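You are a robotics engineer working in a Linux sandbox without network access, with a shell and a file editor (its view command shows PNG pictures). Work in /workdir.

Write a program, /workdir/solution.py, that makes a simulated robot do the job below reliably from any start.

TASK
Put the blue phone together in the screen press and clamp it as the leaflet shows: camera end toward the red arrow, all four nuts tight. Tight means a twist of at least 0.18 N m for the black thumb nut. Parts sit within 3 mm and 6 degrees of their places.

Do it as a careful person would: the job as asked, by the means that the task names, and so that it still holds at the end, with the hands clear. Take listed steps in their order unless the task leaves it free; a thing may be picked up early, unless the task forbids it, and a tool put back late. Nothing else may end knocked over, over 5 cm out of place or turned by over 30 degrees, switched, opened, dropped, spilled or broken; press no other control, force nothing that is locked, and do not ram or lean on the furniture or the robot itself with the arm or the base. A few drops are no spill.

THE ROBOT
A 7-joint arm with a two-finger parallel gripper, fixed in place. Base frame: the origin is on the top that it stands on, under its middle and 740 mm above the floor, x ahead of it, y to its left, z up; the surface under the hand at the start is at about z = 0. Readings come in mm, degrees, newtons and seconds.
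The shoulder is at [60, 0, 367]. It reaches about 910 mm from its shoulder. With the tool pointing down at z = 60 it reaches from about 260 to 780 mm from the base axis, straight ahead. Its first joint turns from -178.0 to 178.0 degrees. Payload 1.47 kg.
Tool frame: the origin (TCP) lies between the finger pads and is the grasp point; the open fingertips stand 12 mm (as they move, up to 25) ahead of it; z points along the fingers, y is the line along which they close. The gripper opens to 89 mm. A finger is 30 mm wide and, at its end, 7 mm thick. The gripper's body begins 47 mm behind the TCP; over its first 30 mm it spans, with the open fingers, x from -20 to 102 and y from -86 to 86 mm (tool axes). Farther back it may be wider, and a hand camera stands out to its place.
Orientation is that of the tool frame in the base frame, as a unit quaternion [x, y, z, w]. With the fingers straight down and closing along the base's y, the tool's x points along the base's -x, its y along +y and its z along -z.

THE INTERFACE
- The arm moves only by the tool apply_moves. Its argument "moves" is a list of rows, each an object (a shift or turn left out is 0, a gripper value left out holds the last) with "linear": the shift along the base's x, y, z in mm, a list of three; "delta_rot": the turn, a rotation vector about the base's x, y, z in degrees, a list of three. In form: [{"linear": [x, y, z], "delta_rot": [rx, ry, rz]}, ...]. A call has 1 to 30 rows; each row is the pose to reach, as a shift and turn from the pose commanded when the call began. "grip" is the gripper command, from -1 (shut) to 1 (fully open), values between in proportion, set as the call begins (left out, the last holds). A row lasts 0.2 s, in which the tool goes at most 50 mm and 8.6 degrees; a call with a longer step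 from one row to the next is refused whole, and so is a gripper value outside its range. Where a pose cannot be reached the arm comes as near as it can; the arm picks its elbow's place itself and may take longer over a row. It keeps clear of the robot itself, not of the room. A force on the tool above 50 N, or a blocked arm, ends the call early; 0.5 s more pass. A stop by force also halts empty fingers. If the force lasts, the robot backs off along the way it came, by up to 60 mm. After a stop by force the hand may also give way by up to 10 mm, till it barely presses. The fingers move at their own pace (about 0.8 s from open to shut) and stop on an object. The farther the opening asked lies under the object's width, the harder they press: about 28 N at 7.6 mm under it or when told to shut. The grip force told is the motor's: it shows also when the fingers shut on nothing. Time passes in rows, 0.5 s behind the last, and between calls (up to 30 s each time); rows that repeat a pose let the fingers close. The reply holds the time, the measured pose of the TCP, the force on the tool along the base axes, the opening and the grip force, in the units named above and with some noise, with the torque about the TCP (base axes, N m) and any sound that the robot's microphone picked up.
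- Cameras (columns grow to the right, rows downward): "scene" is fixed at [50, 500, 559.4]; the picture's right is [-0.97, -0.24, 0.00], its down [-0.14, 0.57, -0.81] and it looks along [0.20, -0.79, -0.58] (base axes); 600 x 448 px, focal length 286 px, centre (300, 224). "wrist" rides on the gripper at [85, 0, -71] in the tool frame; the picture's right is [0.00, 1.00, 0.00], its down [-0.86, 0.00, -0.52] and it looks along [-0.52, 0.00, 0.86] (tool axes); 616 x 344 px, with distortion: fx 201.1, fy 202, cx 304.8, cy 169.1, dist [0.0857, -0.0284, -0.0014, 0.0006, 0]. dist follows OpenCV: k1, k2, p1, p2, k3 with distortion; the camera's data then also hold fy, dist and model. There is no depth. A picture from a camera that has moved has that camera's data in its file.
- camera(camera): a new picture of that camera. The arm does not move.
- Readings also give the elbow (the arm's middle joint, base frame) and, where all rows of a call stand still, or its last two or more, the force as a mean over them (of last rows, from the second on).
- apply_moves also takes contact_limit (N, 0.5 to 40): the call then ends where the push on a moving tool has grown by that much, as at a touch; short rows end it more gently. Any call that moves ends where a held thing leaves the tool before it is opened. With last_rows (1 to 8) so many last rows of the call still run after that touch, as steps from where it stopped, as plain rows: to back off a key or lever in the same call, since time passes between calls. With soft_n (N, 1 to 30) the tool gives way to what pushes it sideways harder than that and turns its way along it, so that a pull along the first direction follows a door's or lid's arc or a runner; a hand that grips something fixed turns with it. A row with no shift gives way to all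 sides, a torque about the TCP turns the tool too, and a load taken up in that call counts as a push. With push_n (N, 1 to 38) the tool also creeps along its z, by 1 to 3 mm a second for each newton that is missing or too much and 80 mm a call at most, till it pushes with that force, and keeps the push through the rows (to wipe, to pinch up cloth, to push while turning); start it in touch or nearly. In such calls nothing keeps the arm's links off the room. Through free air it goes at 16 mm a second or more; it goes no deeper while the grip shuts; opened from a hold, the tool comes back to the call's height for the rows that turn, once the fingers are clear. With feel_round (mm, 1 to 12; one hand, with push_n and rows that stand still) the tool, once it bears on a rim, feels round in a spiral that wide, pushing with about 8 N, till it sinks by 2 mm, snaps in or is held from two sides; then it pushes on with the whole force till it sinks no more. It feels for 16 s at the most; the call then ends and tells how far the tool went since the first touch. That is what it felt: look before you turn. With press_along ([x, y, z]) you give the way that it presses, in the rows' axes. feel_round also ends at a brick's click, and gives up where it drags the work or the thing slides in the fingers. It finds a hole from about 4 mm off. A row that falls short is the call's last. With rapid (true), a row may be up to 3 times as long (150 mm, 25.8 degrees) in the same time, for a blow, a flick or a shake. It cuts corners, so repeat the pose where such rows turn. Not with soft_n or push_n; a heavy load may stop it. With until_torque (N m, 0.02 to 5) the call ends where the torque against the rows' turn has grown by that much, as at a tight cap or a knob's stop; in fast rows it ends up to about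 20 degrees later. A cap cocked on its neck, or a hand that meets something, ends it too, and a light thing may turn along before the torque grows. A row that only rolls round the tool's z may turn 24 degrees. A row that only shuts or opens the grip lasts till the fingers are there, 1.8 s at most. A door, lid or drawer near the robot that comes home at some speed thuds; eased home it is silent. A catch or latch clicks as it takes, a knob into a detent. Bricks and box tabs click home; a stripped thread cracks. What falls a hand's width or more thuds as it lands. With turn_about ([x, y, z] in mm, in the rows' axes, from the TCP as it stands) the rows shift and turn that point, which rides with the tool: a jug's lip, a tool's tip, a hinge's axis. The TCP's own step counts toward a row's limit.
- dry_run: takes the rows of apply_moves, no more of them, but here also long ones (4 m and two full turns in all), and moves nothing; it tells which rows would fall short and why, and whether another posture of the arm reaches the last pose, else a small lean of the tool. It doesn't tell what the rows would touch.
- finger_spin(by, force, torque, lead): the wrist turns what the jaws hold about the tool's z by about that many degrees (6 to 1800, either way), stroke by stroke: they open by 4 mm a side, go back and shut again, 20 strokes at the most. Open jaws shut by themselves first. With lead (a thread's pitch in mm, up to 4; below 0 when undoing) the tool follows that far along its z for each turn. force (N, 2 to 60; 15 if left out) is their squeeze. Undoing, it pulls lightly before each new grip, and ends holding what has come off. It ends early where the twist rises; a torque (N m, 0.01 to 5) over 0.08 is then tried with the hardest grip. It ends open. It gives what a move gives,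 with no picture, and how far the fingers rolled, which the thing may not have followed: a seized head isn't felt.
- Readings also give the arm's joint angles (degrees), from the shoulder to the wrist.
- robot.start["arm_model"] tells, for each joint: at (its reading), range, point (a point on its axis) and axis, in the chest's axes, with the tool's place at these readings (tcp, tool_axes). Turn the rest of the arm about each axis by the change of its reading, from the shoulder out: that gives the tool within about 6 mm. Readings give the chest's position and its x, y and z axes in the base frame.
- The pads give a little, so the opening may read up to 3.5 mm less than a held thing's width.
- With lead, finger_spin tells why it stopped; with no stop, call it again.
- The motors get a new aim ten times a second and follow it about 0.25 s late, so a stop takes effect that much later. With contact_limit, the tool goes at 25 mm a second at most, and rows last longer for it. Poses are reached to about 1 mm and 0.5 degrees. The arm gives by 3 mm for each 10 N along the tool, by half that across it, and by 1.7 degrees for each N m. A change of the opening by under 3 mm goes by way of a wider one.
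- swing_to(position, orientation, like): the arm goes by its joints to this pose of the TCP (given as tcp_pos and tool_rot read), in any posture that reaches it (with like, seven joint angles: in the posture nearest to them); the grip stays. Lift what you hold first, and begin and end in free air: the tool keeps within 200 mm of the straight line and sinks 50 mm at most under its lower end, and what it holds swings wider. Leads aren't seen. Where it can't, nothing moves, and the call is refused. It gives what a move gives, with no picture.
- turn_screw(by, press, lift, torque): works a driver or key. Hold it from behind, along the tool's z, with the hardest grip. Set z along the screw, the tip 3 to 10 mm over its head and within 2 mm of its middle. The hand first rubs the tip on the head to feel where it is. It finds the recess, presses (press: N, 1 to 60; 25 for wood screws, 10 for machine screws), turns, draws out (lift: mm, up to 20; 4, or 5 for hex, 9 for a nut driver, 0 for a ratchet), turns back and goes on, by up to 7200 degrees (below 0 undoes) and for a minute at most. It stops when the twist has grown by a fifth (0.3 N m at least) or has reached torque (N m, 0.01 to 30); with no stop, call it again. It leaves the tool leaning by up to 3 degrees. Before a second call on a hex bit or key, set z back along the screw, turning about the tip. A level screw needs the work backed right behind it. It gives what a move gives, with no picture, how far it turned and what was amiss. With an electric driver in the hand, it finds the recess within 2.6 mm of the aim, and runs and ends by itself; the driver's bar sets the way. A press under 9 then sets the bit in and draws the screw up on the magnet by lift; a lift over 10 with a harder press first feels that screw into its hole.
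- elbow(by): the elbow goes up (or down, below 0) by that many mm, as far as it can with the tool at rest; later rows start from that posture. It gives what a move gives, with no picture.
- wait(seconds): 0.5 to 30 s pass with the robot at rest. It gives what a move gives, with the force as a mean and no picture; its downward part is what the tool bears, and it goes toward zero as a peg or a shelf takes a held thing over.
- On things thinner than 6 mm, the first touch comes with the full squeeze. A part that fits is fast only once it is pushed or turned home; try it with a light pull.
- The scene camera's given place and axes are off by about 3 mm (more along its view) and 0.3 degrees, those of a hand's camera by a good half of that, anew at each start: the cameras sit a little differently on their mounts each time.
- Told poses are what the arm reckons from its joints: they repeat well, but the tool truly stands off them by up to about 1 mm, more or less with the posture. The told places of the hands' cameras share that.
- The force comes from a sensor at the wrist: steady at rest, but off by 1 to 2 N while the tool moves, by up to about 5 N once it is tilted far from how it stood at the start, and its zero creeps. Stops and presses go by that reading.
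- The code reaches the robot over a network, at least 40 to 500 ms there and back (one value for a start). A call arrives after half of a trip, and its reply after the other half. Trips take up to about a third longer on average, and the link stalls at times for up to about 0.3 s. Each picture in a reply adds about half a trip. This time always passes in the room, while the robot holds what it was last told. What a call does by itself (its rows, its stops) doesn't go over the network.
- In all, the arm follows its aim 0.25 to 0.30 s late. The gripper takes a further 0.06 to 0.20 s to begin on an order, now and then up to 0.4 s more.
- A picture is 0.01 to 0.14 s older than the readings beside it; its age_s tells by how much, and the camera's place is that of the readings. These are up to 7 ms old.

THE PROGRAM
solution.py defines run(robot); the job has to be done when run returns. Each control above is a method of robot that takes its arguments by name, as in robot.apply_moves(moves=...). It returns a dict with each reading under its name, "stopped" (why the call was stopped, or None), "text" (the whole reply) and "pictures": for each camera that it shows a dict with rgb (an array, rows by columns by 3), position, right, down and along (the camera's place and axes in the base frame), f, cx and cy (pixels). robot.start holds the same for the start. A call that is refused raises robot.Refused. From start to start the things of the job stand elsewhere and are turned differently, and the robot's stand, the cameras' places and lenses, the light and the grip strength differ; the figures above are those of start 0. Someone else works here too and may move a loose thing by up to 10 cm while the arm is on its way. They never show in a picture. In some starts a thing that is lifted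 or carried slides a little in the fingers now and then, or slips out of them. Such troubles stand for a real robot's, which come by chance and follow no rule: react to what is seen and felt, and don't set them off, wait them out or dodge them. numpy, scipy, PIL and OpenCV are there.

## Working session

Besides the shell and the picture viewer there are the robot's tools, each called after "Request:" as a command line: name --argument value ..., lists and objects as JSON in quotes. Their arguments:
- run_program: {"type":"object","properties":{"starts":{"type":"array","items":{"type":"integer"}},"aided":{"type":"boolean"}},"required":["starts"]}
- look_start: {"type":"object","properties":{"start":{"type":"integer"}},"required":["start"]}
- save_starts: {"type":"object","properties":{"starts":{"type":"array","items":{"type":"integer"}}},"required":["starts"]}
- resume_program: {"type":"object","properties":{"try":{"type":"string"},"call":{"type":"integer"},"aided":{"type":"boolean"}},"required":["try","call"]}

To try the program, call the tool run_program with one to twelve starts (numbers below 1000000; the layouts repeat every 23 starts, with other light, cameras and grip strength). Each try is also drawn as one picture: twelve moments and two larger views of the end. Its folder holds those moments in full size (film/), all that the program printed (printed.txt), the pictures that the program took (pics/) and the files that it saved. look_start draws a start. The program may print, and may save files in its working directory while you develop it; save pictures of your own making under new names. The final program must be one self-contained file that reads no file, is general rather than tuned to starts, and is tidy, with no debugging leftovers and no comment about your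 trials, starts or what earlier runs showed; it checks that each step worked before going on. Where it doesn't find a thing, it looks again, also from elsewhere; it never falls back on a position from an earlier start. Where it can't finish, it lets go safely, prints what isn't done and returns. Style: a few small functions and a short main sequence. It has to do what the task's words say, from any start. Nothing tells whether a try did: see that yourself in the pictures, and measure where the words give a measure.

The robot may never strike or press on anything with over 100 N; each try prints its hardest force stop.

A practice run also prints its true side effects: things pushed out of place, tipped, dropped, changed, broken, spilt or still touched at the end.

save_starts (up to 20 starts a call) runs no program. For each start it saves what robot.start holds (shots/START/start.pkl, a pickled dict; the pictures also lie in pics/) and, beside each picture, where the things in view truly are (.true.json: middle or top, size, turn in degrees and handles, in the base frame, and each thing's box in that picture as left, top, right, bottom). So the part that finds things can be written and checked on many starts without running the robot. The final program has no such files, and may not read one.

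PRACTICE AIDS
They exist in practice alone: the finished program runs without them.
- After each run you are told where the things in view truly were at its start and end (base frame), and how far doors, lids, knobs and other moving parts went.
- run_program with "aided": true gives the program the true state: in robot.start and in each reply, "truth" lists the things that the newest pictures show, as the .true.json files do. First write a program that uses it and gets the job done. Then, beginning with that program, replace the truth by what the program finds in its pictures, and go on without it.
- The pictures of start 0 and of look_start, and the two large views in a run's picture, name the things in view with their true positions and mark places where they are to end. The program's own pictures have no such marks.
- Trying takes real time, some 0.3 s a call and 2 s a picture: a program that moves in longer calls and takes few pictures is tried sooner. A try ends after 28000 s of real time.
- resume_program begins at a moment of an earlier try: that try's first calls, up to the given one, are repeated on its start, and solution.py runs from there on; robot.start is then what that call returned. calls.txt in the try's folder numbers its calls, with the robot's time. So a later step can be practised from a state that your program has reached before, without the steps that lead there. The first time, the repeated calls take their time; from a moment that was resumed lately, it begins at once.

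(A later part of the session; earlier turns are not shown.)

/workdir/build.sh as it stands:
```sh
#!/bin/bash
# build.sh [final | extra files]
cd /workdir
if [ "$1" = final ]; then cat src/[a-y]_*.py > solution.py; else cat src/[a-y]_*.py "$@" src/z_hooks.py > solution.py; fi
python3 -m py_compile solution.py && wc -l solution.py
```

View /workdir/tmp/a.png

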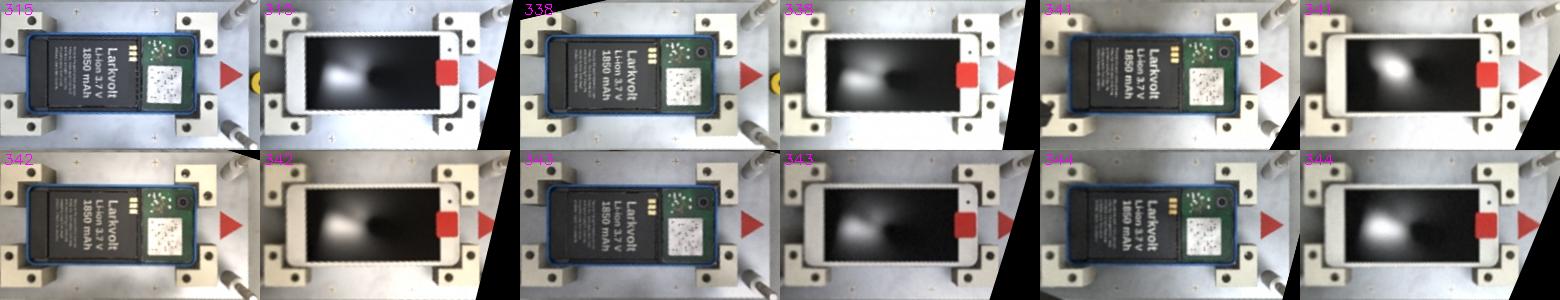

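```bash
cd /workdir && cp -r src src_v49 && ./build.sh final && cp solution.py final_v49.py && wc -l solution.py && cat src/a_geom.py
```

```text
1965 solution.py
1965 solution.py
"""Assembles the blue phone in the screen press and clamps it.

Lengths are mm, angles degrees, poses 4x4 matrices. A part's frame has its origin on its
underside and x toward its camera end; the press's frame has x along the red arrow.
"""
from contextlib import contextmanager, suppress
from copy import copy
from dataclasses import dataclass
from functools import cache, cached_property
from itertools import combinations, cycle, islice, product

import cv2
import numpy as np
from scipy.spatial.transform import Rotation


# ---------------------------------------------------------------- poses

def pose(xyz=(0, 0, 0), turn=(0, 0, 0)):
    """Pose (or stack of poses) from a shift and a rotation vector."""
    T = np.zeros(np.broadcast(xyz, turn).shape[:-1] + (4, 4))
    T[..., :3, :3] = Rotation.from_rotvec(np.array(turn, float), degrees=True).as_matrix()
    T[..., :3, 3] = xyz
    T[..., 3, 3] = 1
    return T


def at(x=0.0, y=0.0, z=0.0, yaw=0.0):
    return pose((x, y, z), (0, 0, yaw))


def carry(T, points):
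    return np.asarray(points, float) @ np.swapaxes(T[..., :3, :3], -1, -2) + (
        T[:3, 3] if T.ndim == 2 else T[:, None, :3, 3])


def between(start, goal):
    """The shift and rotation vector, six numbers, that nudge one pose into the other."""
    turn = Rotation.from_matrix(goal[:3, :3] @ start[:3, :3].T)
    return np.r_[(goal - start)[:3, 3], turn.as_rotvec(degrees=True)]


def nudge(T, step):
    """The pose shifted, and turned about its own origin, along the outer frame's axes."""
    step = np.asarray(step, float)
    moved = pose(turn=step[..., 3:]) @ T
    moved[..., :3, 3] = T[:3, 3] + step[..., :3]
    return moved


def unlike(poses, other):
    """How much poses differ, counting a degree like a millimetre."""
    return norm((poses - other)[..., :3, :] * [40, 40, 40, 1], axis=(-2, -1))


def yaw_of(T):
    return np.degrees(np.arctan2(T[1, 0], T[0, 0]))


def tilt_of(T):
    return np.degrees(np.arccos(T[..., 2, 2].clip(-1, 1)))


inv, norm = np.linalg.inv, np.linalg.norm
UP = np.array([0.0, 0.0, 1.0])
DOWN = pose(turn=(180, 0, 0))
SHOULDER = np.array([60.0, 0.0, 367.0])
RANDOM = np.random.default_rng(0)
CORNERS = [(1, 1), (-1, -1), (1, -1), (-1, 1)]


# ---------------------------------------------------------------- shapes

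@dataclass
class Slab:
    """An upright prism with rounded corners; without height it is a painted mark."""
    x: float
    y: float
    length: float
    width: float
    radius: float
    foot: float
    top: float
    colour: str = ""

    def outline_distance(self, p):
        qx = abs(p[..., 0] - self.x) - self.length / 2 + self.radius
        qy = abs(p[..., 1] - self.y) - self.width / 2 + self.radius
        return (np.hypot(np.maximum(qx, 0), np.maximum(qy, 0))
                + np.minimum(np.maximum(qx, qy), 0) - self.radius)

    def distance(self, p):
        side = self.outline_distance(p)
        up = np.maximum(p[..., 2] - self.top, self.foot - p[..., 2])
        return (np.hypot(np.maximum(side, 0), np.maximum(up, 0))
                + np.minimum(np.maximum(side, up), 0))

    def outline(self, step):
        """Points round the slab at height zero, and their outward normals."""
        half = np.array([self.length / 2, self.width / 2, 0]) - [self.radius, self.radius, 0]
        ends = half * np.array([(1, -1, 0), (1, 1, 0), (-1, 1, 0), (-1, -1, 0), (1, -1, 0)])
        centres, angles = [], []
        for k in range(4):
            for t in spread(norm(ends[k + 1] - ends[k]) / step):
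                centres.append(ends[k] + t * (ends[k + 1] - ends[k]))
                angles.append(k)
            for t in spread(self.radius * 1.6 / min(step, 2.5)):
                centres.append(ends[k + 1])
                angles.append(k + t)
        angles = np.array(angles) * np.pi / 2
        normals = np.c_[np.cos(angles), np.sin(angles), 0 * angles]
        return np.array(centres) + self.radius * normals + [self.x, self.y, 0], normals

    def hides(self, points, eye):
        rays = eye - points + 1e-9
        low = np.array([self.x - self.length / 2, self.y - self.width / 2, self.foot]) + 0.2
        high = np.array([self.x + self.length / 2, self.y + self.width / 2, self.top]) - 0.2
        a, b = ((low - points) / rays).T.copy(), ((high - points) / rays).T.copy()
        enter, leave = np.minimum(a, b).max(0, initial=0), np.maximum(a, b).min(0, initial=1)
        hit = enter < leave
        if hit.any():
            path = points[hit] + np.linspace(enter[hit], leave[hit], 5)[..., None] * rays[hit]
            hit[hit] = (self.outline_distance(path) < -0.15).any(0) & (self.distance(points[hit]) > -0.15)
        return hit


def spread(count):
    count = int(np.ceil(count))
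    return (np.arange(count) + 0.5) / max(count, 1)


def square_grid(half, step):
    line = np.arange(-(half // step), half // step + 1) * step
    return np.stack([*np.meshgrid(line, line), np.zeros((len(line),) * 2)], -1)


def disc(x, y, diameter, foot, top, colour=""):
    return Slab(x, y, diameter, diameter, diameter / 2, foot, top, colour)


class Shape:
    """A body made of slabs, with the edges and the colours that a camera sees of it."""

    def __init__(self, *slabs, step=2.5, lines=(), tint=""):
        self.slabs, self.tint = slabs, tint or slabs[0].colour
        self.solids = [s for s in slabs if s.top > s.foot]
        self.colours = {s.colour: s.top for s in slabs if s.colour}
        rims = [rim for s in slabs for rim in self._rims(s, step)]
        for a, b in np.array(lines):
            points = np.linspace(a, b, 14)[1:-1]
            rims.append((points, (b - a) / norm(b - a) + 0 * points, np.zeros(12)))
        self.rim, self.along, self.side = map(np.concatenate, zip(*rims))
        self.size, self.extent = norm(self.rim[:, :2], axis=1).max(), norm(self.rim, axis=1).max()
        self.height, self.small = self.rim[:, 2].max(), bool(self.size < 25)

    def _rims(self, slab, step):
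        """Points on a slab's free edges, their directions, and 1 for its top or -1 for its foot."""
        points, normals = slab.outline(step)
        for z in {slab.foot, slab.top}:
            side = np.sign(2 * z - slab.foot - slab.top)
            keep = (self.distance(points + 0.3 * normals + (z - 0.3 * side) * UP) > 0) | (side == 0)
            yield points[keep] + z * UP, np.cross(UP, normals[keep]), np.full(keep.sum(), side)

    def distance(self, points):
        return np.min([s.distance(points) for s in self.solids], axis=0)

    def outline_distance(self, points):
        return np.min([s.outline_distance(points) for s in self.solids], axis=0)

    def hides(self, points, eye):
        """Which of the points lie behind this shape, seen from the eye (all in its frame)."""
        return np.any([s.hides(points, eye) for s in self.solids], axis=0)

    def edges(self, eye):
        """Points on the edges that show from the eye, and the edges' directions."""
        rays = eye - self.rim
        shown = (np.cross(rays, self.along)[:, 2] > 0) | (rays[:, 2] * self.side >= 0)
        points, along = [self.rim[shown]], [self.along[shown]]
        for s in self.solids:
            away = np.array([s.x - eye[0], s.y - eye[1], 0])
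            if s.length == 2 * s.radius and norm(away) > 2 * s.radius:
                sine = s.radius / norm(away)
                for side, t in product((1, -1), spread((s.top - s.foot) / 2.5)):
                    out = side * np.sqrt(1 - sine ** 2) * away[[1, 0, 2]] * [-1, 1, 0] - away * sine
                    points.append([out * sine + [s.x, s.y, s.foot + t * (s.top - s.foot)]])
                    along.append([[0, 0, side]])
        points, along = np.concatenate(points), np.concatenate(along)
        shown = ~self.hides(points, eye)
        return points[shown], along[shown]

    def pattern(self, colour, points):
        """Seen from above: 1 where the shape has this colour, -1 in a band round that, else 0."""
        sign = np.zeros(points.shape[:-1])
        for s in self.slabs:
            if s.colour == colour:
                on_shape = (self.outline_distance(points) < 0) | (colour == self.slabs[0].colour)
                sign[on_shape & (s.outline_distance(points) < min(5, s.width / 2))] = -1
        for s in self.slabs:
            inside = s.outline_distance(points) < 0
            sign[inside] = 1 if s.colour == colour else -abs(sign[inside]) * bool(s.colour)
        return sign

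    def silhouette(self, eye):
        """Points across the line of sight, with 1 where the shape shows there and -1 beside it."""
        middle = self.height / 2 * UP
        across_sight = np.linalg.svd((eye - middle)[None])[2][1:]
        reach = np.hypot(self.size, self.height / 2) + 2
        flat = square_grid(reach, reach / 10.5).reshape(-1, 3)[:, :2]
        points = middle + flat[norm(flat, axis=1) < reach] @ across_sight
        return points, 2 * self.hides(2 * points - eye, eye) - 1

    @cached_property
    def spots(self):
        """For each colour, sample points of its pattern with their signs."""
        found = {}
        for colour, z in self.colours.items():
            points = RANDOM.uniform(-1, 1, (40000, 3)) * [self.size + 5, self.size + 5, 0] + [0, 0, z]
            sign = self.pattern(colour, points)
            keep = np.r_[np.flatnonzero(sign > 0)[:120], np.flatnonzero(sign < 0)[:120]]
            found[colour] = points[keep], sign[keep]
        return found


def balanced(sign):
    """Weights that take the mean over the positive places less the mean over the negative ones."""
    return ((sign > 0) / max(1, (sign > 0).sum()) - (sign < 0) / max(1, (sign < 0).sum())).astype("f4")


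@dataclass(eq=False)
class Kind:
    """A sort of thing, and how it is handled."""
    name: str
    shape: Shape
    period: int = 360       # the turn after which it looks the same again
    lookalike: tuple = ()   # turns after which it looks nearly the same
    clarity: float = 1      # share of its edges that a picture tells apart
    grips: tuple = ()       # (x, y, height of the fingertips, direction of the tool's x, width)
    spare_grips: tuple = ()     # further grips for a part that has fallen over
    reversible: bool = False
    tilts: tuple = (30,)    # by how much it may lie tilted after a fall
    mouth: float = 34       # height above the bench at which it meets its guides in the press
    rim: float = 0          # height above its seat below which the fingertips cannot go


@dataclass(eq=False)
class Thing:
    kind: Kind
    pose: np.ndarray
    sureness: float = 0
    placed: bool = False
    tumbled: bool = False

    def local(self, points):
        return carry(inv(self.pose), points)

    def distance(self, points):
        return self.kind.shape.distance(self.local(points))


def sureness_of(thing):
    return thing.sureness


def apart(thing, other):
    return norm((thing.pose - other.pose)[:2, 3])


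def across(width, bite, places=(0, 20, -20, 40, -40)):
    return tuple((x, 0, bite, 0, width) for x in places)


def all_round(width, bite):
    return tuple((0, 0, bite, yaw, width) for yaw in range(0, 180, 15))


PRESS = Kind("press", Shape(
    Slab(0, 0, 204, 112, 6, 0, 12),
    *(disc(a * x, b * y, *size) for a, b in CORNERS for x, y, *size in (
        (52, 35.4, 5, 12, 21), (67, 20.4, 5, 12, 21), (86, 40, 12, 12, 38.5), (86, 40, 6, 38.5, 61.7))),
    step=3, lines=list(combinations([(80, -11, 12), (98, 0, 12), (80, 11, 12)], 2))))
BLOCK = Kind("corner block", Shape(
    Slab(0, 8, 28, 12, 0, 0, 22, "pale"), Slab(8, 0, 12, 28, 0, 0, 22, "pale"),
    disc(-7, 8, 6, 0, 0), disc(8, -7, 6, 0, 0), disc(-7, 8, 6, 22, 22, "hole"), disc(8, -7, 6, 22, 22, "hole"),
    lines=[((x, y, 0), (x, y, 22)) for x, y in ((14, 14), (-14, 14), (-14, 2), (2, -14), (14, -14))],
    step=1.2, tint="cream"),
    lookalike=(90, -90, 180), grips=((2, 0, 6, 0, 28), (0, 2, 6, 90, 28)), spare_grips=((0, 0, 6, 45, 39.6),),
    reversible=True, tilts=(45, 90), mouth=21)
PAD = Kind("press pad", Shape(Slab(0, 0, 120, 57, 4, 0, 8, "red")),
           period=180, grips=across(57, 1.5))
BODY = Kind("phone body", Shape(
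    Slab(0, 0, 119.6, 56.7, 7, 0, 8, "blue"), Slab(0, 0, 116.5, 53.5, 5.2, 8, 8),
    Slab(-49.9, 0, 13.5, 47.7, 2, 7.8, 7.8, "black"), Slab(21.1, 0, 2, 53, 0, 7.8, 7.8, "black"),
    disc(50.6, 15.6, 9.8, 1.2, 1.2)),
    lookalike=(180,), grips=across(57, 1.5), clarity=0.72)
BATTERY = Kind("battery", Shape(
    Slab(0, 0, 61.8, 46, 1.5, 0, 4.6, "dark"), Slab(28.4, 13.8, 5, 10.6, 0, 4.6, 4.6, "gold"), step=2),
    lookalike=(180,), grips=across(46, 0.8, (0, 15, -15)) + ((0, 0, 0.8, 90, 62),), mouth=30, rim=7.6)
BOARD = Kind("main board", Shape(
    Slab(0, 0, 36, 51, 4, 0, 1.6, "green"), Slab(-2, -8, 24, 26, 1, 2.6, 4.8, "metal"),
    Slab(10.7, 16.2, 10, 10, 1.5, 1.6, 5), step=2),
    lookalike=(180,), mouth=32, rim=7.6,
    grips=((-2, -8, 2, 90, 24), (-11, -8, 2, 0, 26), (0, 0, -1.5, 0, 51), (0, 0, -1.5, 90, 36)))
SCREEN = Kind("touch screen", Shape(
    Slab(0, 0, 120, 57, 7, 0, 2.4, "pale"), Slab(0, 0, 93.5, 51, 0, 2.4, 2.4, "dark"),
    Slab(51.5, 0, 15, 18, 2, 2.4, 2.4, "red"), tint="dark"),
    grips=across(57, -1.2))
PLATE = Kind("press plate", Shape(
    Slab(0, 0, 194, 104, 6, 0, 8, "glass"), Slab(0, 0, 64, 16, 4, 8, 32, "dark"), step=4, tint="dark"),
    period=180, grips=across(16, 13, (0,)), mouth=62)
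BUFFER = Kind("buffer", Shape(disc(0, 0, 18, 0, 9, "yellow"), disc(0, 0, 7, 9, 9), step=1),
              period=0, grips=all_round(18, 1.5), reversible=True, tilts=(30, 60, 90), mouth=62)
NUT = Kind("thumb nut", Shape(
    disc(0, 0, 25.4, 4, 14, "black"), disc(0, 0, 13, 0, 4), disc(0, 0, 6.8, 14, 14), step=1, tint="dark"),
    period=0, grips=all_round(26, 3), tilts=(30, 60, 90, 120, 150, 180), mouth=62)
PARTS = (PLATE, SCREEN, PAD, BODY, BATTERY, BOARD, BLOCK, BUFFER, NUT)
LEAFLET = Kind("leaflet", Shape(Slab(0, 0, 420, 300, 0, -1, 0), step=8))
PROP = Kind("leaflet with its prop", Shape(Slab(0, 0, 420, 300, 0, -100, 0), step=20))
WALL = Kind("unseen space behind the leaflets", Shape(Slab(0, 90, 4000, 100, 0, 0, 1000), step=200))
STAND = Kind("robot's stand", Shape(
    Slab(0, 40, 282, 352, 0, 59, 101), disc(0, 0, 220, 0, 59), disc(-105, 165, 70, 101, 900), step=20))
TIGHT = 0.18    # N m
STILL, LYING = (0.3, 0.3, 0.3, 0.3, 0.3, 0.3), (3, 3, 0.6, 0.1, 0.1, 5)     # doubts about a pose
LEANING, TUMBLED = (3, 3, 5, 10, 10, 4), (1.5, 1.5, 1.5, 5, 5, 5)
STAND_OFF = at(z=-35)
LEAN = 16       # of the hand at a post that is too near the arm's column for an upright hand
SURE = 0.48     # sureness from which a sighting counts as a part
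FAINT = 0.32    # sureness from which a known part counts as still there
```

```bash
cd /workdir && cat src/c_arm.py src/d_plan.py
```

```text
# ---------------------------------------------------------------- the arm

class Setback(Exception):
    """A step did not work out; it may be tried again after a fresh look."""


class Blocked(Setback):
    """The arm was stopped on its way."""


class Lost(Setback):
    """A part is not where it was thought to be."""

    def __init__(self, thing, what):
        super().__init__(f"the {thing.kind.name} {what}")
        self.thing = thing


def to_polar(hand):
    """Radius and azimuth about the first joint, height, roll of the wrist, and two angles of lean."""
    x, y, _ = hand[:3, 3] - SHOULDER
    azimuth = np.degrees(np.arctan2(y, x))
    turn = Rotation.from_matrix((at(yaw=-azimuth) @ hand @ DOWN)[:3, :3])
    return np.r_[np.hypot(x, y), azimuth, hand[2, 3], turn.as_euler("zyx", degrees=True)]


def from_polar(polar):
    polar = np.asarray(polar, float)
    turn = Rotation.from_euler("zyx", polar[..., 3:], degrees=True).as_rotvec(degrees=True)
    return pose(SHOULDER * [1, 1, 0], polar[..., 1:2] * UP) @ pose(polar[..., :3] * [1, 0, 1], turn) @ DOWN


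def line(start, goal, step):
    """Poses along the straight way, at most one step apart."""
    change = between(start, goal)
    count = int(max(norm(change[:3]) / step, norm(change[3:]) / 7)) + 1
    return nudge(start, np.linspace(0, 1, count + 1)[1:, None] * change)


def arc(start, goal, step):
    """Poses along the way round the first joint, which keeps the wrist within its range."""
    a, b = to_polar(start), to_polar(goal)
    change = b - a
    length = norm(change[:3] * [1, np.radians(max(a[0], b[0])), 1])
    turn = abs(change[1] + change[3]) + norm(change[4:]) + 0.7 * abs(change[1])
    return from_polar(np.linspace(a, b, int(max(length, 5 * turn) / step) + 2)[1:])


def wrist_of(hands):
    """Where the arm's wrist lies for these poses of the hand."""
    axis = hands[..., :3, 2]
    flange = hands[..., :3, 3] - 247 * axis
    back = np.cross(axis, np.cross(SHOULDER - flange, axis))
    return flange + 76 * back / norm(back, axis=-1, keepdims=True)


def stretch(hands):
    return norm(wrist_of(hands) - SHOULDER, axis=-1)


def wrist_roll(hands):
    """About how far the last joint stands from the middle of its range; a sideways lean adds to it."""
    out, camera_side, axis = (v[:, 0] + 1j * v[:, 1] for v in (wrist_of(hands) - SHOULDER, hands[..., 0], hands[..., 2]))
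    roll = np.angle(camera_side / out, deg=True)
    return np.maximum(abs(roll), abs(roll + 100 * (axis * abs(out) / out).imag))


def in_reach(hands):
    """Whether the arm is long enough, its last joint within range, and the hand clear of its column."""
    corners = carry(hands, [(0, 0, -247), (0, 30, -70), (0, -30, -70), (70, 0, -83)]) - SHOULDER
    return ((stretch(hands) > 112) & (stretch(hands) < 644) & (wrist_roll(hands) < 160)
            & (norm(corners[..., :2], axis=2) > 125).all(1))


def joint_play(model, joints):
    """For each joint, the shift and turn of the hand that one degree of it makes."""
    link, points, axes = at(), [], []
    for point, axis, angle in zip(np.array(model["point"]), np.array(model["axis"]), np.subtract(joints, model["at"])):
        points.append(carry(link, point))
        axes.append(link[:3, :3] @ axis)
        link = link @ pose(point, angle * axis) @ pose(-point)
    return np.c_[np.radians(np.cross(axes, carry(link, model["tcp"]) - np.array(points))), axes]


class Arm:
    """The robot's controls in terms of poses."""

    def __init__(self, robot):
        self.robot, self.opening = robot, robot.start["opening"]
        self.load = self.hold = None    # the part held, and its pose in the hand
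        self.zero_errors = np.zeros(7)  # how far each joint stands off its reading
        self.correction = np.zeros(6)   # what that does to the hand in its present posture
        self.note(robot.start)
        self.mount = inv(self.hand) @ camera_pose(robot.start["pictures"]["wrist"])

    def note(self, reply, way=()):
        """Takes in the readings after a move along that way."""
        turn = Rotation.from_quat(reply["tool_rot"]).as_rotvec(degrees=True)
        self.hand = nudge(pose(reply["tcp_pos"], turn), self.correction)
        free = (norm(reply["wrist_force"]) < 3 and abs(reply["opening"] - self.opening) < 2
                and (self.load or reply["finger_force"] < 3 or self.opening < 5))
        self.opening, self.force, self.stopped = reply["opening"], np.array(reply["wrist_force"]), reply["stopped"]
        self.elbow, self.joints, self.twist = np.array(reply["elbow"]), reply["joint angles"], reply["moment"][2]
        cut_short = len(way) == 0 or self.stopped or "commanded pose" in reply["text"]
        self.aim = self.hand if cut_short else way[-1]
        error = between(self.aim, self.hand)
        self.arrived = not cut_short and norm(error) < 4
        if free:    # a free hand that stays off its aim shows that the robot has shifted it
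            self.aim = nudge(self.aim, ramp(norm(error), 1.3, 2.5) * error)
        self.correct_for_posture()
        if self.load:
            self.load.pose = self.hand @ self.hold
            if reply["finger_force"] < 3 or "left" in (self.stopped or ""):
                thing, self.load = self.load, None
                if len(way):    # a slip shows some rows after it began
                    thing.pose = way[max(0, unlike(np.array(way), self.hand).argmin() - 3)] @ self.hold
                self.set_fingers(self.opening)
                raise Lost(thing, "slipped out of the fingers")

    def correct_for_posture(self):
        self.play = joint_play(self.robot.start["arm_model"], self.joints)
        change = self.zero_errors @ self.play - self.correction
        self.hand, self.aim, self.correction = nudge(self.hand, change), nudge(self.aim, change), self.correction + change

    def rows(self, poses):
        """The rows that lead through the poses, to the tenth that the robot takes; and the way they give."""
        changes = np.array([between(self.aim, goal) for goal in poses])
        for last, turn in zip(changes[:, 3:], changes[1:, 3:]):
            if norm(turn - last) > 180:     # the way goes on beyond half a turn
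                turn *= 1 - 360 / norm(turn)
        changes = changes.round(1)
        return [{"linear": change[:3], "delta_rot": change[3:]} for change in changes.tolist()], nudge(self.aim, changes)

    def can_follow(self, poses):
        return self.robot.dry_run(moves=self.rows(poses)[0])["text"].startswith("every row is in reach")

    def follow(self, poses, **options):
        """Goes through the poses; returns whether it got to the end."""
        for k in range(0, len(poses), 30):
            rows, way = self.rows(poses[k:k + 30])
            self.note(self.robot.apply_moves(moves=rows, **options), way)
            if not self.arrived:
                return False
        return True

    def move(self, goal, step=20, **options):
        return self.follow(line(self.aim, goal, step), **options)

    def settle(self, goal, within=(0.35, 0.35, 0.35)):
        """Goes to a pose nearby, and again until the hand reads close to it along each of its axes."""
        aim = goal
        for k in range(6):
            error = carry(inv(goal), self.hand[:3, 3])
            if (abs(error) < within).all():
                return
            if k > 1:
                aim = aim @ pose(-0.4 * error.clip(-1, 1))
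            self.follow([aim @ at(z=-1.5), aim])

    def lift_elbow(self):
        """Brings the elbow back up when it has wandered to one side."""
        sideways = np.cross(UP, wrist_of(self.hand) - SHOULDER)
        if abs((self.elbow - SHOULDER) @ sideways) > 70 * norm(sideways):
            with suppress(self.robot.Refused):
                self.note(self.robot.elbow(by=200), [self.aim])

    def unwind(self):
        """Turns the last joint back to the middle of its range."""
        self.move(nudge(self.aim, [0, 0, 0, 0, 0, self.joints[6]]))

    def set_fingers(self, opening):
        self.follow([self.aim] * 3, grip=float(np.clip(opening / 44.5 - 1, -1, 1)))

    def look(self):
        picture = self.robot.camera(camera="wrist")["pictures"]["wrist"]
        return View(picture, self.hand, self.mount, self.opening)


# ---------------------------------------------------------------- finding a way

class Bench:
    """What is known of the bench: fixed things, parts, and a map of whatever else covers it."""
    CELL, HALF = 4, 600

    def __init__(self, press, leaflets):
        self.press, self.things, self.failed_grasps = press, [], []
        wall = Thing(WALL, at(*carry(leaflets[0].pose, (0, 150, 0))[:2], yaw=yaw_of(press.pose)))
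        self.screens = [Thing(STAND, at()), wall] + leaflets
        self.homes = {leaflet: leaflet.pose[:3, 3] for leaflet in leaflets}
        self.fixed = [press] + self.screens
        self.grid = square_grid(self.HALF, self.CELL) + press.pose[:3, 3]
        self.bare, self.heights = np.zeros(self.grid.shape[:2], bool), np.zeros(self.grid.shape[:2], "f4")

    def besides(self, *these):
        return [thing for thing in self.fixed + self.things if thing not in these]

    def loose(self, kind=None):
        return [thing for thing in self.things if not thing.placed and kind in (None, thing.kind)]

    def on_press(self, thing):
        return PRESS.shape.outline_distance(self.press.local(thing.pose[:3, 3])) < 0

    def astray(self, thing):
        return thing.tumbled or thing.pose[2, 3] > 14 or self.on_press(thing)

    def rivals(self, thing):
        return [other for other in self.things if same_patch(thing, other) or same_patch(other, thing)]

    def admit(self, thing):
        """Notes a sighting, unless a surer one explains the same patch."""
        rivals = self.rivals(thing)
        if thing.sureness > SURE and all(thing.sureness > r.sureness and not self.astray(r) for r in rivals):
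            self.things = [other for other in self.things if other not in rivals] + [thing]

    @contextmanager
    def trying(self, grasp):
        """Remembers a grasp that leads to a setback, so that another is chosen next."""
        try:
            yield
        except Setback:
            self.failed_grasps.append(grasp.hand)
            raise

    def map_clutter(self, views):
        """Notes where the bench is bare, and elsewhere up to what height no view saw past what is there."""
        bare = cv2.erode((mosaic(views, "bare", self.grid, self.fixed) > 0.5).astype("u1"), np.ones((3, 3)))
        patches = cv2.connectedComponents(bare | self.covered_by(self.press, 20))[1]
        self.bare, solid = patches == patches[len(patches) // 2, len(patches) // 2], True
        for z in (2, 7, 12, 18, 25, 33, 42, 52, 64):
            points = self.grid + z * UP
            shown = np.array([view.shows(points, self.fixed) for view in views])
            bare = np.array([sample(view.maps["bare"], view.project(points)) for view in views])
            solid &= (bare * shown).sum(0) <= np.minimum(1.3, shown.sum(0) / 2)
            self.heights[solid] = z + 3
        for thing in [self.press] + [thing for thing in self.things if thing.sureness > 0.62]:
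            self.unmap(thing)

    def unmap(self, thing):
        """Takes a recognised thing out of the clutter; under it there is bare bench, or what it rests on."""
        self.heights[self.covered_by(thing)] = 0
        if thing.pose[2, 3] < 1.5 and tilt_of(thing.pose) < 2:
            self.bare |= self.covered_by(thing, 14) & (self.heights == 0)
        elif not self.astray(thing):
            self.heights[self.covered_by(thing, -8)] = 0.7 * thing.pose[2, 3]

    def covered_by(self, thing, margin=5):
        return thing.kind.shape.outline_distance(thing.local(self.grid)) < margin

    def read(self, chart, points):
        return sample(chart, (points - self.grid[0, 0])[..., :2] / self.CELL)

    def overlap(self, hands, balls):
        """For each pose of the hand, about how many of the balls dip into the clutter."""
        ring = np.array([(0.85 * np.cos(a), 0.85 * np.sin(a), -0.7) for a in np.arange(8) * np.pi / 4])
        points = carry(hands, balls[:, :3])[:, :, None] + balls[:, 3, None, None] * ring
        points = points.reshape(len(hands), -1, 3)
        return ramp(self.read(self.heights, points) - points[..., 2].clip(0), 0, 10).sum(1) / len(ring)

    def clears(self, hands, balls, floor):
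        """For each pose of the hand, whether it keeps above that floor and well above the clutter."""
        centres = carry(hands, balls[:, :3])
        least = np.maximum(floor, self.read(cv2.dilate(self.heights, np.ones((9, 9))), centres) + 15)
        return (centres[..., 2] - balls[:, 3] > least).all(1)


def hand_balls(opening):
    """The hand as balls (x, y, z, radius) in the tool frame; the large ones include a margin."""
    y, tip = opening / 2, tip_depth(opening)
    side = [(x, y + 3.5, tip - up, 3.5) for up in (3, 10) for x in (-12, -6, 0, 6, 12)]
    side += [(x, y + out, tip - 1, 1.3) for out in (1, 6) for x in (-14, 14)]
    side += [(x, y + 6, tip - up, 6) for up in (21, 31) for x in (-10, 0, 10)]
    side += [(-6, y + 10, tip - 45, 12), (6, y + 10, tip - 45, 12), (0, y + 18, tip - 60, 18),
             (0, y + 25, tip - 80, 22), (0, 15, -70, 26), (0, 38, -70, 26), (0, 22, -100, 42),
             (0, 22, -135, 42), (0, 45, -163, 22)]
    middle = [(-32, 0, -100, 28), (93, 0, -83, 25), (62, 0, -104, 22),
              (0, 0, -175, 46), (0, 0, -215, 46), (0, 0, -255, 55)]
    return np.array([np.multiply(ball, (1, s, 1, 1)) for ball in side for s in (1, -1)] + middle)


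def body_balls(arm):
    """The hand as it is now, with what it holds."""
    if not arm.load:
        return hand_balls(arm.opening)
    rim = arm.load.kind.shape.rim
    rim = carry(arm.hold, rim[::len(rim) // 70 + 1])
    return np.r_[hand_balls(arm.opening), np.c_[rim, np.ones(len(rim))]]


def room(hands, balls, obstacles):
    """For each pose of the hand, the least gap between the obstacles and the balls or the forearm."""
    wrist = wrist_of(hands)[:, None]
    forearm = wrist + np.array([[0], [0.12], [0.25]]) * (SHOULDER + 120 * UP - wrist)
    centres = np.concatenate([carry(hands, balls[:, :3]), forearm], 1)
    radii = np.broadcast_to(np.r_[balls[:, 3], 70, 65, 65], centres.shape[:2])
    gaps = np.where(radii > 10, centres[..., 2] - radii, 30)
    for thing in obstacles:
        near = np.square(centres - thing.pose[:3, 3]).sum(2) < (radii + thing.kind.shape.extent + 25) ** 2
        if near.any():
            gaps[near] = np.minimum(gaps[near], thing.distance(centres[near]) - radii[near])
    return gaps.min(1)


def routes(arm, bench, goal):
    """Clear ways to the goal, the lowest first: straight out, round the first joint, straight in."""
    balls, obstacles = body_balls(arm), bench.besides(arm.load)
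    margin, floor = (7, 18) if arm.load else (12, 42)

    def in_open_air(hands):
        return (bench.clears(hands, balls, floor).all() and in_reach(hands).all()
                and room(hands, balls, obstacles).min() > margin)

    def exits(hand):
        least, found = min(room(hand[None], balls, obstacles)[0], 3) - 1, {}
        inward = (SHOULDER - hand[:3, 3]) / norm(SHOULDER - hand[:3, 3])
        outward = carry(at(yaw=to_polar(hand)[1]), (0.6, 0, 0.8))
        ways = (UP, -hand[:3, 2], inward if stretch(hand) > 220 else outward)
        for length, way in product((0, 15, 30, 50, 80, 120, 180, 260, 340), ways):
            leg = line(hand, nudge(hand, [*(length * way), 0, 0, 0]), 10)
            if in_open_air(leg[-1:]) and room(leg, balls, obstacles).min() > least:
                found[tuple((length * way / 5).round())] = length * (2 - way[2]), leg[-1]
        return found.values()

    if room(goal[None], balls, obstacles)[0] < -1:
        return
    for (_, out), (_, into) in sorted(product(exits(arm.aim), exits(goal)), key=lambda p: p[0][0] + p[1][0]):
        if in_open_air(arc(out, into, 10)):
            step = 30 if arm.load else 38
            yield [*line(arm.aim, out, 0.7 * step), out, *arc(out, into, step), into], line(into, goal, 20)


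def travel(arm, bench, goals, lower=0, then=np.eye(4)):
    """Goes through free air to the first goal that it can get to and go on from; returns it, or None."""
    for goal in goals:
        for route, way_in in islice(routes(arm, bench, goal), 0, 11, 5):
            if arm.can_follow([*route[::-max(3, len(route) // 20)][::-1], goal, at(z=-lower) @ goal @ then]):
                if arm.follow(route) and (unlike(arm.aim, goal) < 1 or arm.follow(way_in, contact_limit=6)):
                    arm.lift_elbow()
                    return goal
                if arm.stopped:
                    arm.move(at(z=15) @ arm.aim, contact_limit=10)
                    raise Blocked("something is in the way of the arm")
                break
    return None


def untwist(arm, bench):
    """Work close to the column can turn the forearm over; high above the bench it is brought back."""
    azimuth = np.clip(to_polar(arm.hand)[1], -60, 60)
    high = from_polar([380, azimuth, 350, np.clip(to_polar(arm.hand)[3] + arm.joints[6] / 2, -120, 120), 0, 0])
    if travel(arm, bench, [high]) is not None and abs(arm.joints[4]) > 80:
        with suppress(arm.robot.Refused):
            turn = Rotation.from_matrix(high[:3, :3]).as_quat()
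            arm.note(arm.robot.swing_to(position=high[:3, 3].tolist(), orientation=turn.tolist(),
                                        like=[float(azimuth), -15, 0, 130, 0, 60, 0]))
            arm.lift_elbow()


def travel_anyhow(arm, bench, goals, **onward):
    """Like travel, but where the posture of the arm hinders it, sets out anew from high above the bench."""
    for attempt in range(3 * bool(len(goals))):
        with suppress(Blocked):
            if attempt:
                untwist(arm, bench)
            goal = travel(arm, bench, goals, **onward)
            if goal is not None:
                return goal
    return None


def viewpoints(arm, bench, target, distance, roll):
    """Poses of the hand from which the camera sees the target from above, the best first."""
    azimuth = to_polar(at(*target) @ DOWN)[1]
    wish, leeway = np.array([0, -14, roll, 0, -0.3]), np.array([12, 10, 50, 0.2, 0.12])
    drawn = wish + leeway * RANDOM.normal(size=(1000, 5)) * np.linspace(0.1, 2.5, 1000)[:, None]
    drawn = drawn[(abs(drawn[:, 3:] - wish[3:]) < (0.7, 0.28)).all(1)]
    turns = Rotation.from_euler("xyz", drawn[:, :3] + [0, 0, azimuth], degrees=True)
    hands = pose(turn=turns.as_rotvec(degrees=True)) @ DOWN
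    cameras = hands @ arm.mount
    rays = np.einsum("nij,nj->ni", cameras[:, :3, :3], np.c_[drawn[:, 3:], np.ones(len(drawn))])
    rays /= norm(rays, axis=1, keepdims=True)
    farther = RANDOM.choice([0, 0, 25, 50], len(rays))
    eyes = target - (distance + farther[:, None]) * rays
    hands[:, :3, 3] = eyes - cameras[:, :3, 3]
    cost = np.square((drawn - wish) / leeway).sum(1) + np.square(rays[:, :2] / 0.2).sum(1) + farther / 12
    cost += 12 * ramp(norm((wrist_of(hands) - SHOULDER)[:, :2], axis=1), 190, 120)
    balls = np.r_[hand_balls(89), hand_balls(arm.opening)]
    free = (in_reach(hands) & (wrist_roll(hands) < 140) & bench.clears(hands, balls, 43)
            & (room(hands, np.r_[balls, hand_balls(30)], bench.besides()) > 14))
    order = [k for k in np.argsort(cost) if free[k]]
    return list(islice((hands[k] for k in order if in_sight(target[None], eyes[k], bench.screens)[0]), 0, 60, 12))


def look_at(arm, bench, target, distance, roll=0):
    if abs(arm.joints[4]) > 80:
        untwist(arm, bench)
    places = (hand for farther in (0, 30, 90) for hand in viewpoints(arm, bench, target, distance + farther, roll))
    if travel(arm, bench, places) is None:
        raise Setback("no place to look from")
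    if arm.opening < 85:
        arm.set_fingers(89)
    return arm.look()


def look_round(arm, bench, target, distance):
    """Views of a place from three sides, as far as the arm gets there."""
    views = []
    for yaw in RANDOM.uniform(0, 120) + np.array([0, 120, 240, 60, 180, 300]):
        with suppress(Setback):
            if len(views) < 3:
                views.append(look_at(arm, bench, carry(at(*target, yaw), (0.45 * distance, 0, 0)), distance))
    return views
```

```bash
cd /workdir && ./build.sh final && grep -n "print(" solution.py && grep -n -i "open(\|pickle\|truth\|import " solution.py && python3 -c "import solution; print(solution.run)"
```

```text
1965 solution.py
1693:        print("Not done: put the leaflet back.")
1931:                return print(f"A nut is tight at {twist:.2f} N m.")
1961:        print("The phone is assembled and clamped.")
1963:        print(f"Stopped: {trouble}. Not done: {', '.join(name for _, _, name in steps)}.")
6:from contextlib import contextmanager, suppress
7:from copy import copy
8:from dataclasses import dataclass
9:from functools import cache, cached_property
10:from itertools import combinations, cycle, islice, product
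12:import cv2
13:import numpy as np
14:from scipy.spatial.transform import Rotation
<function run at 0x7f00ed9e2d40>
```

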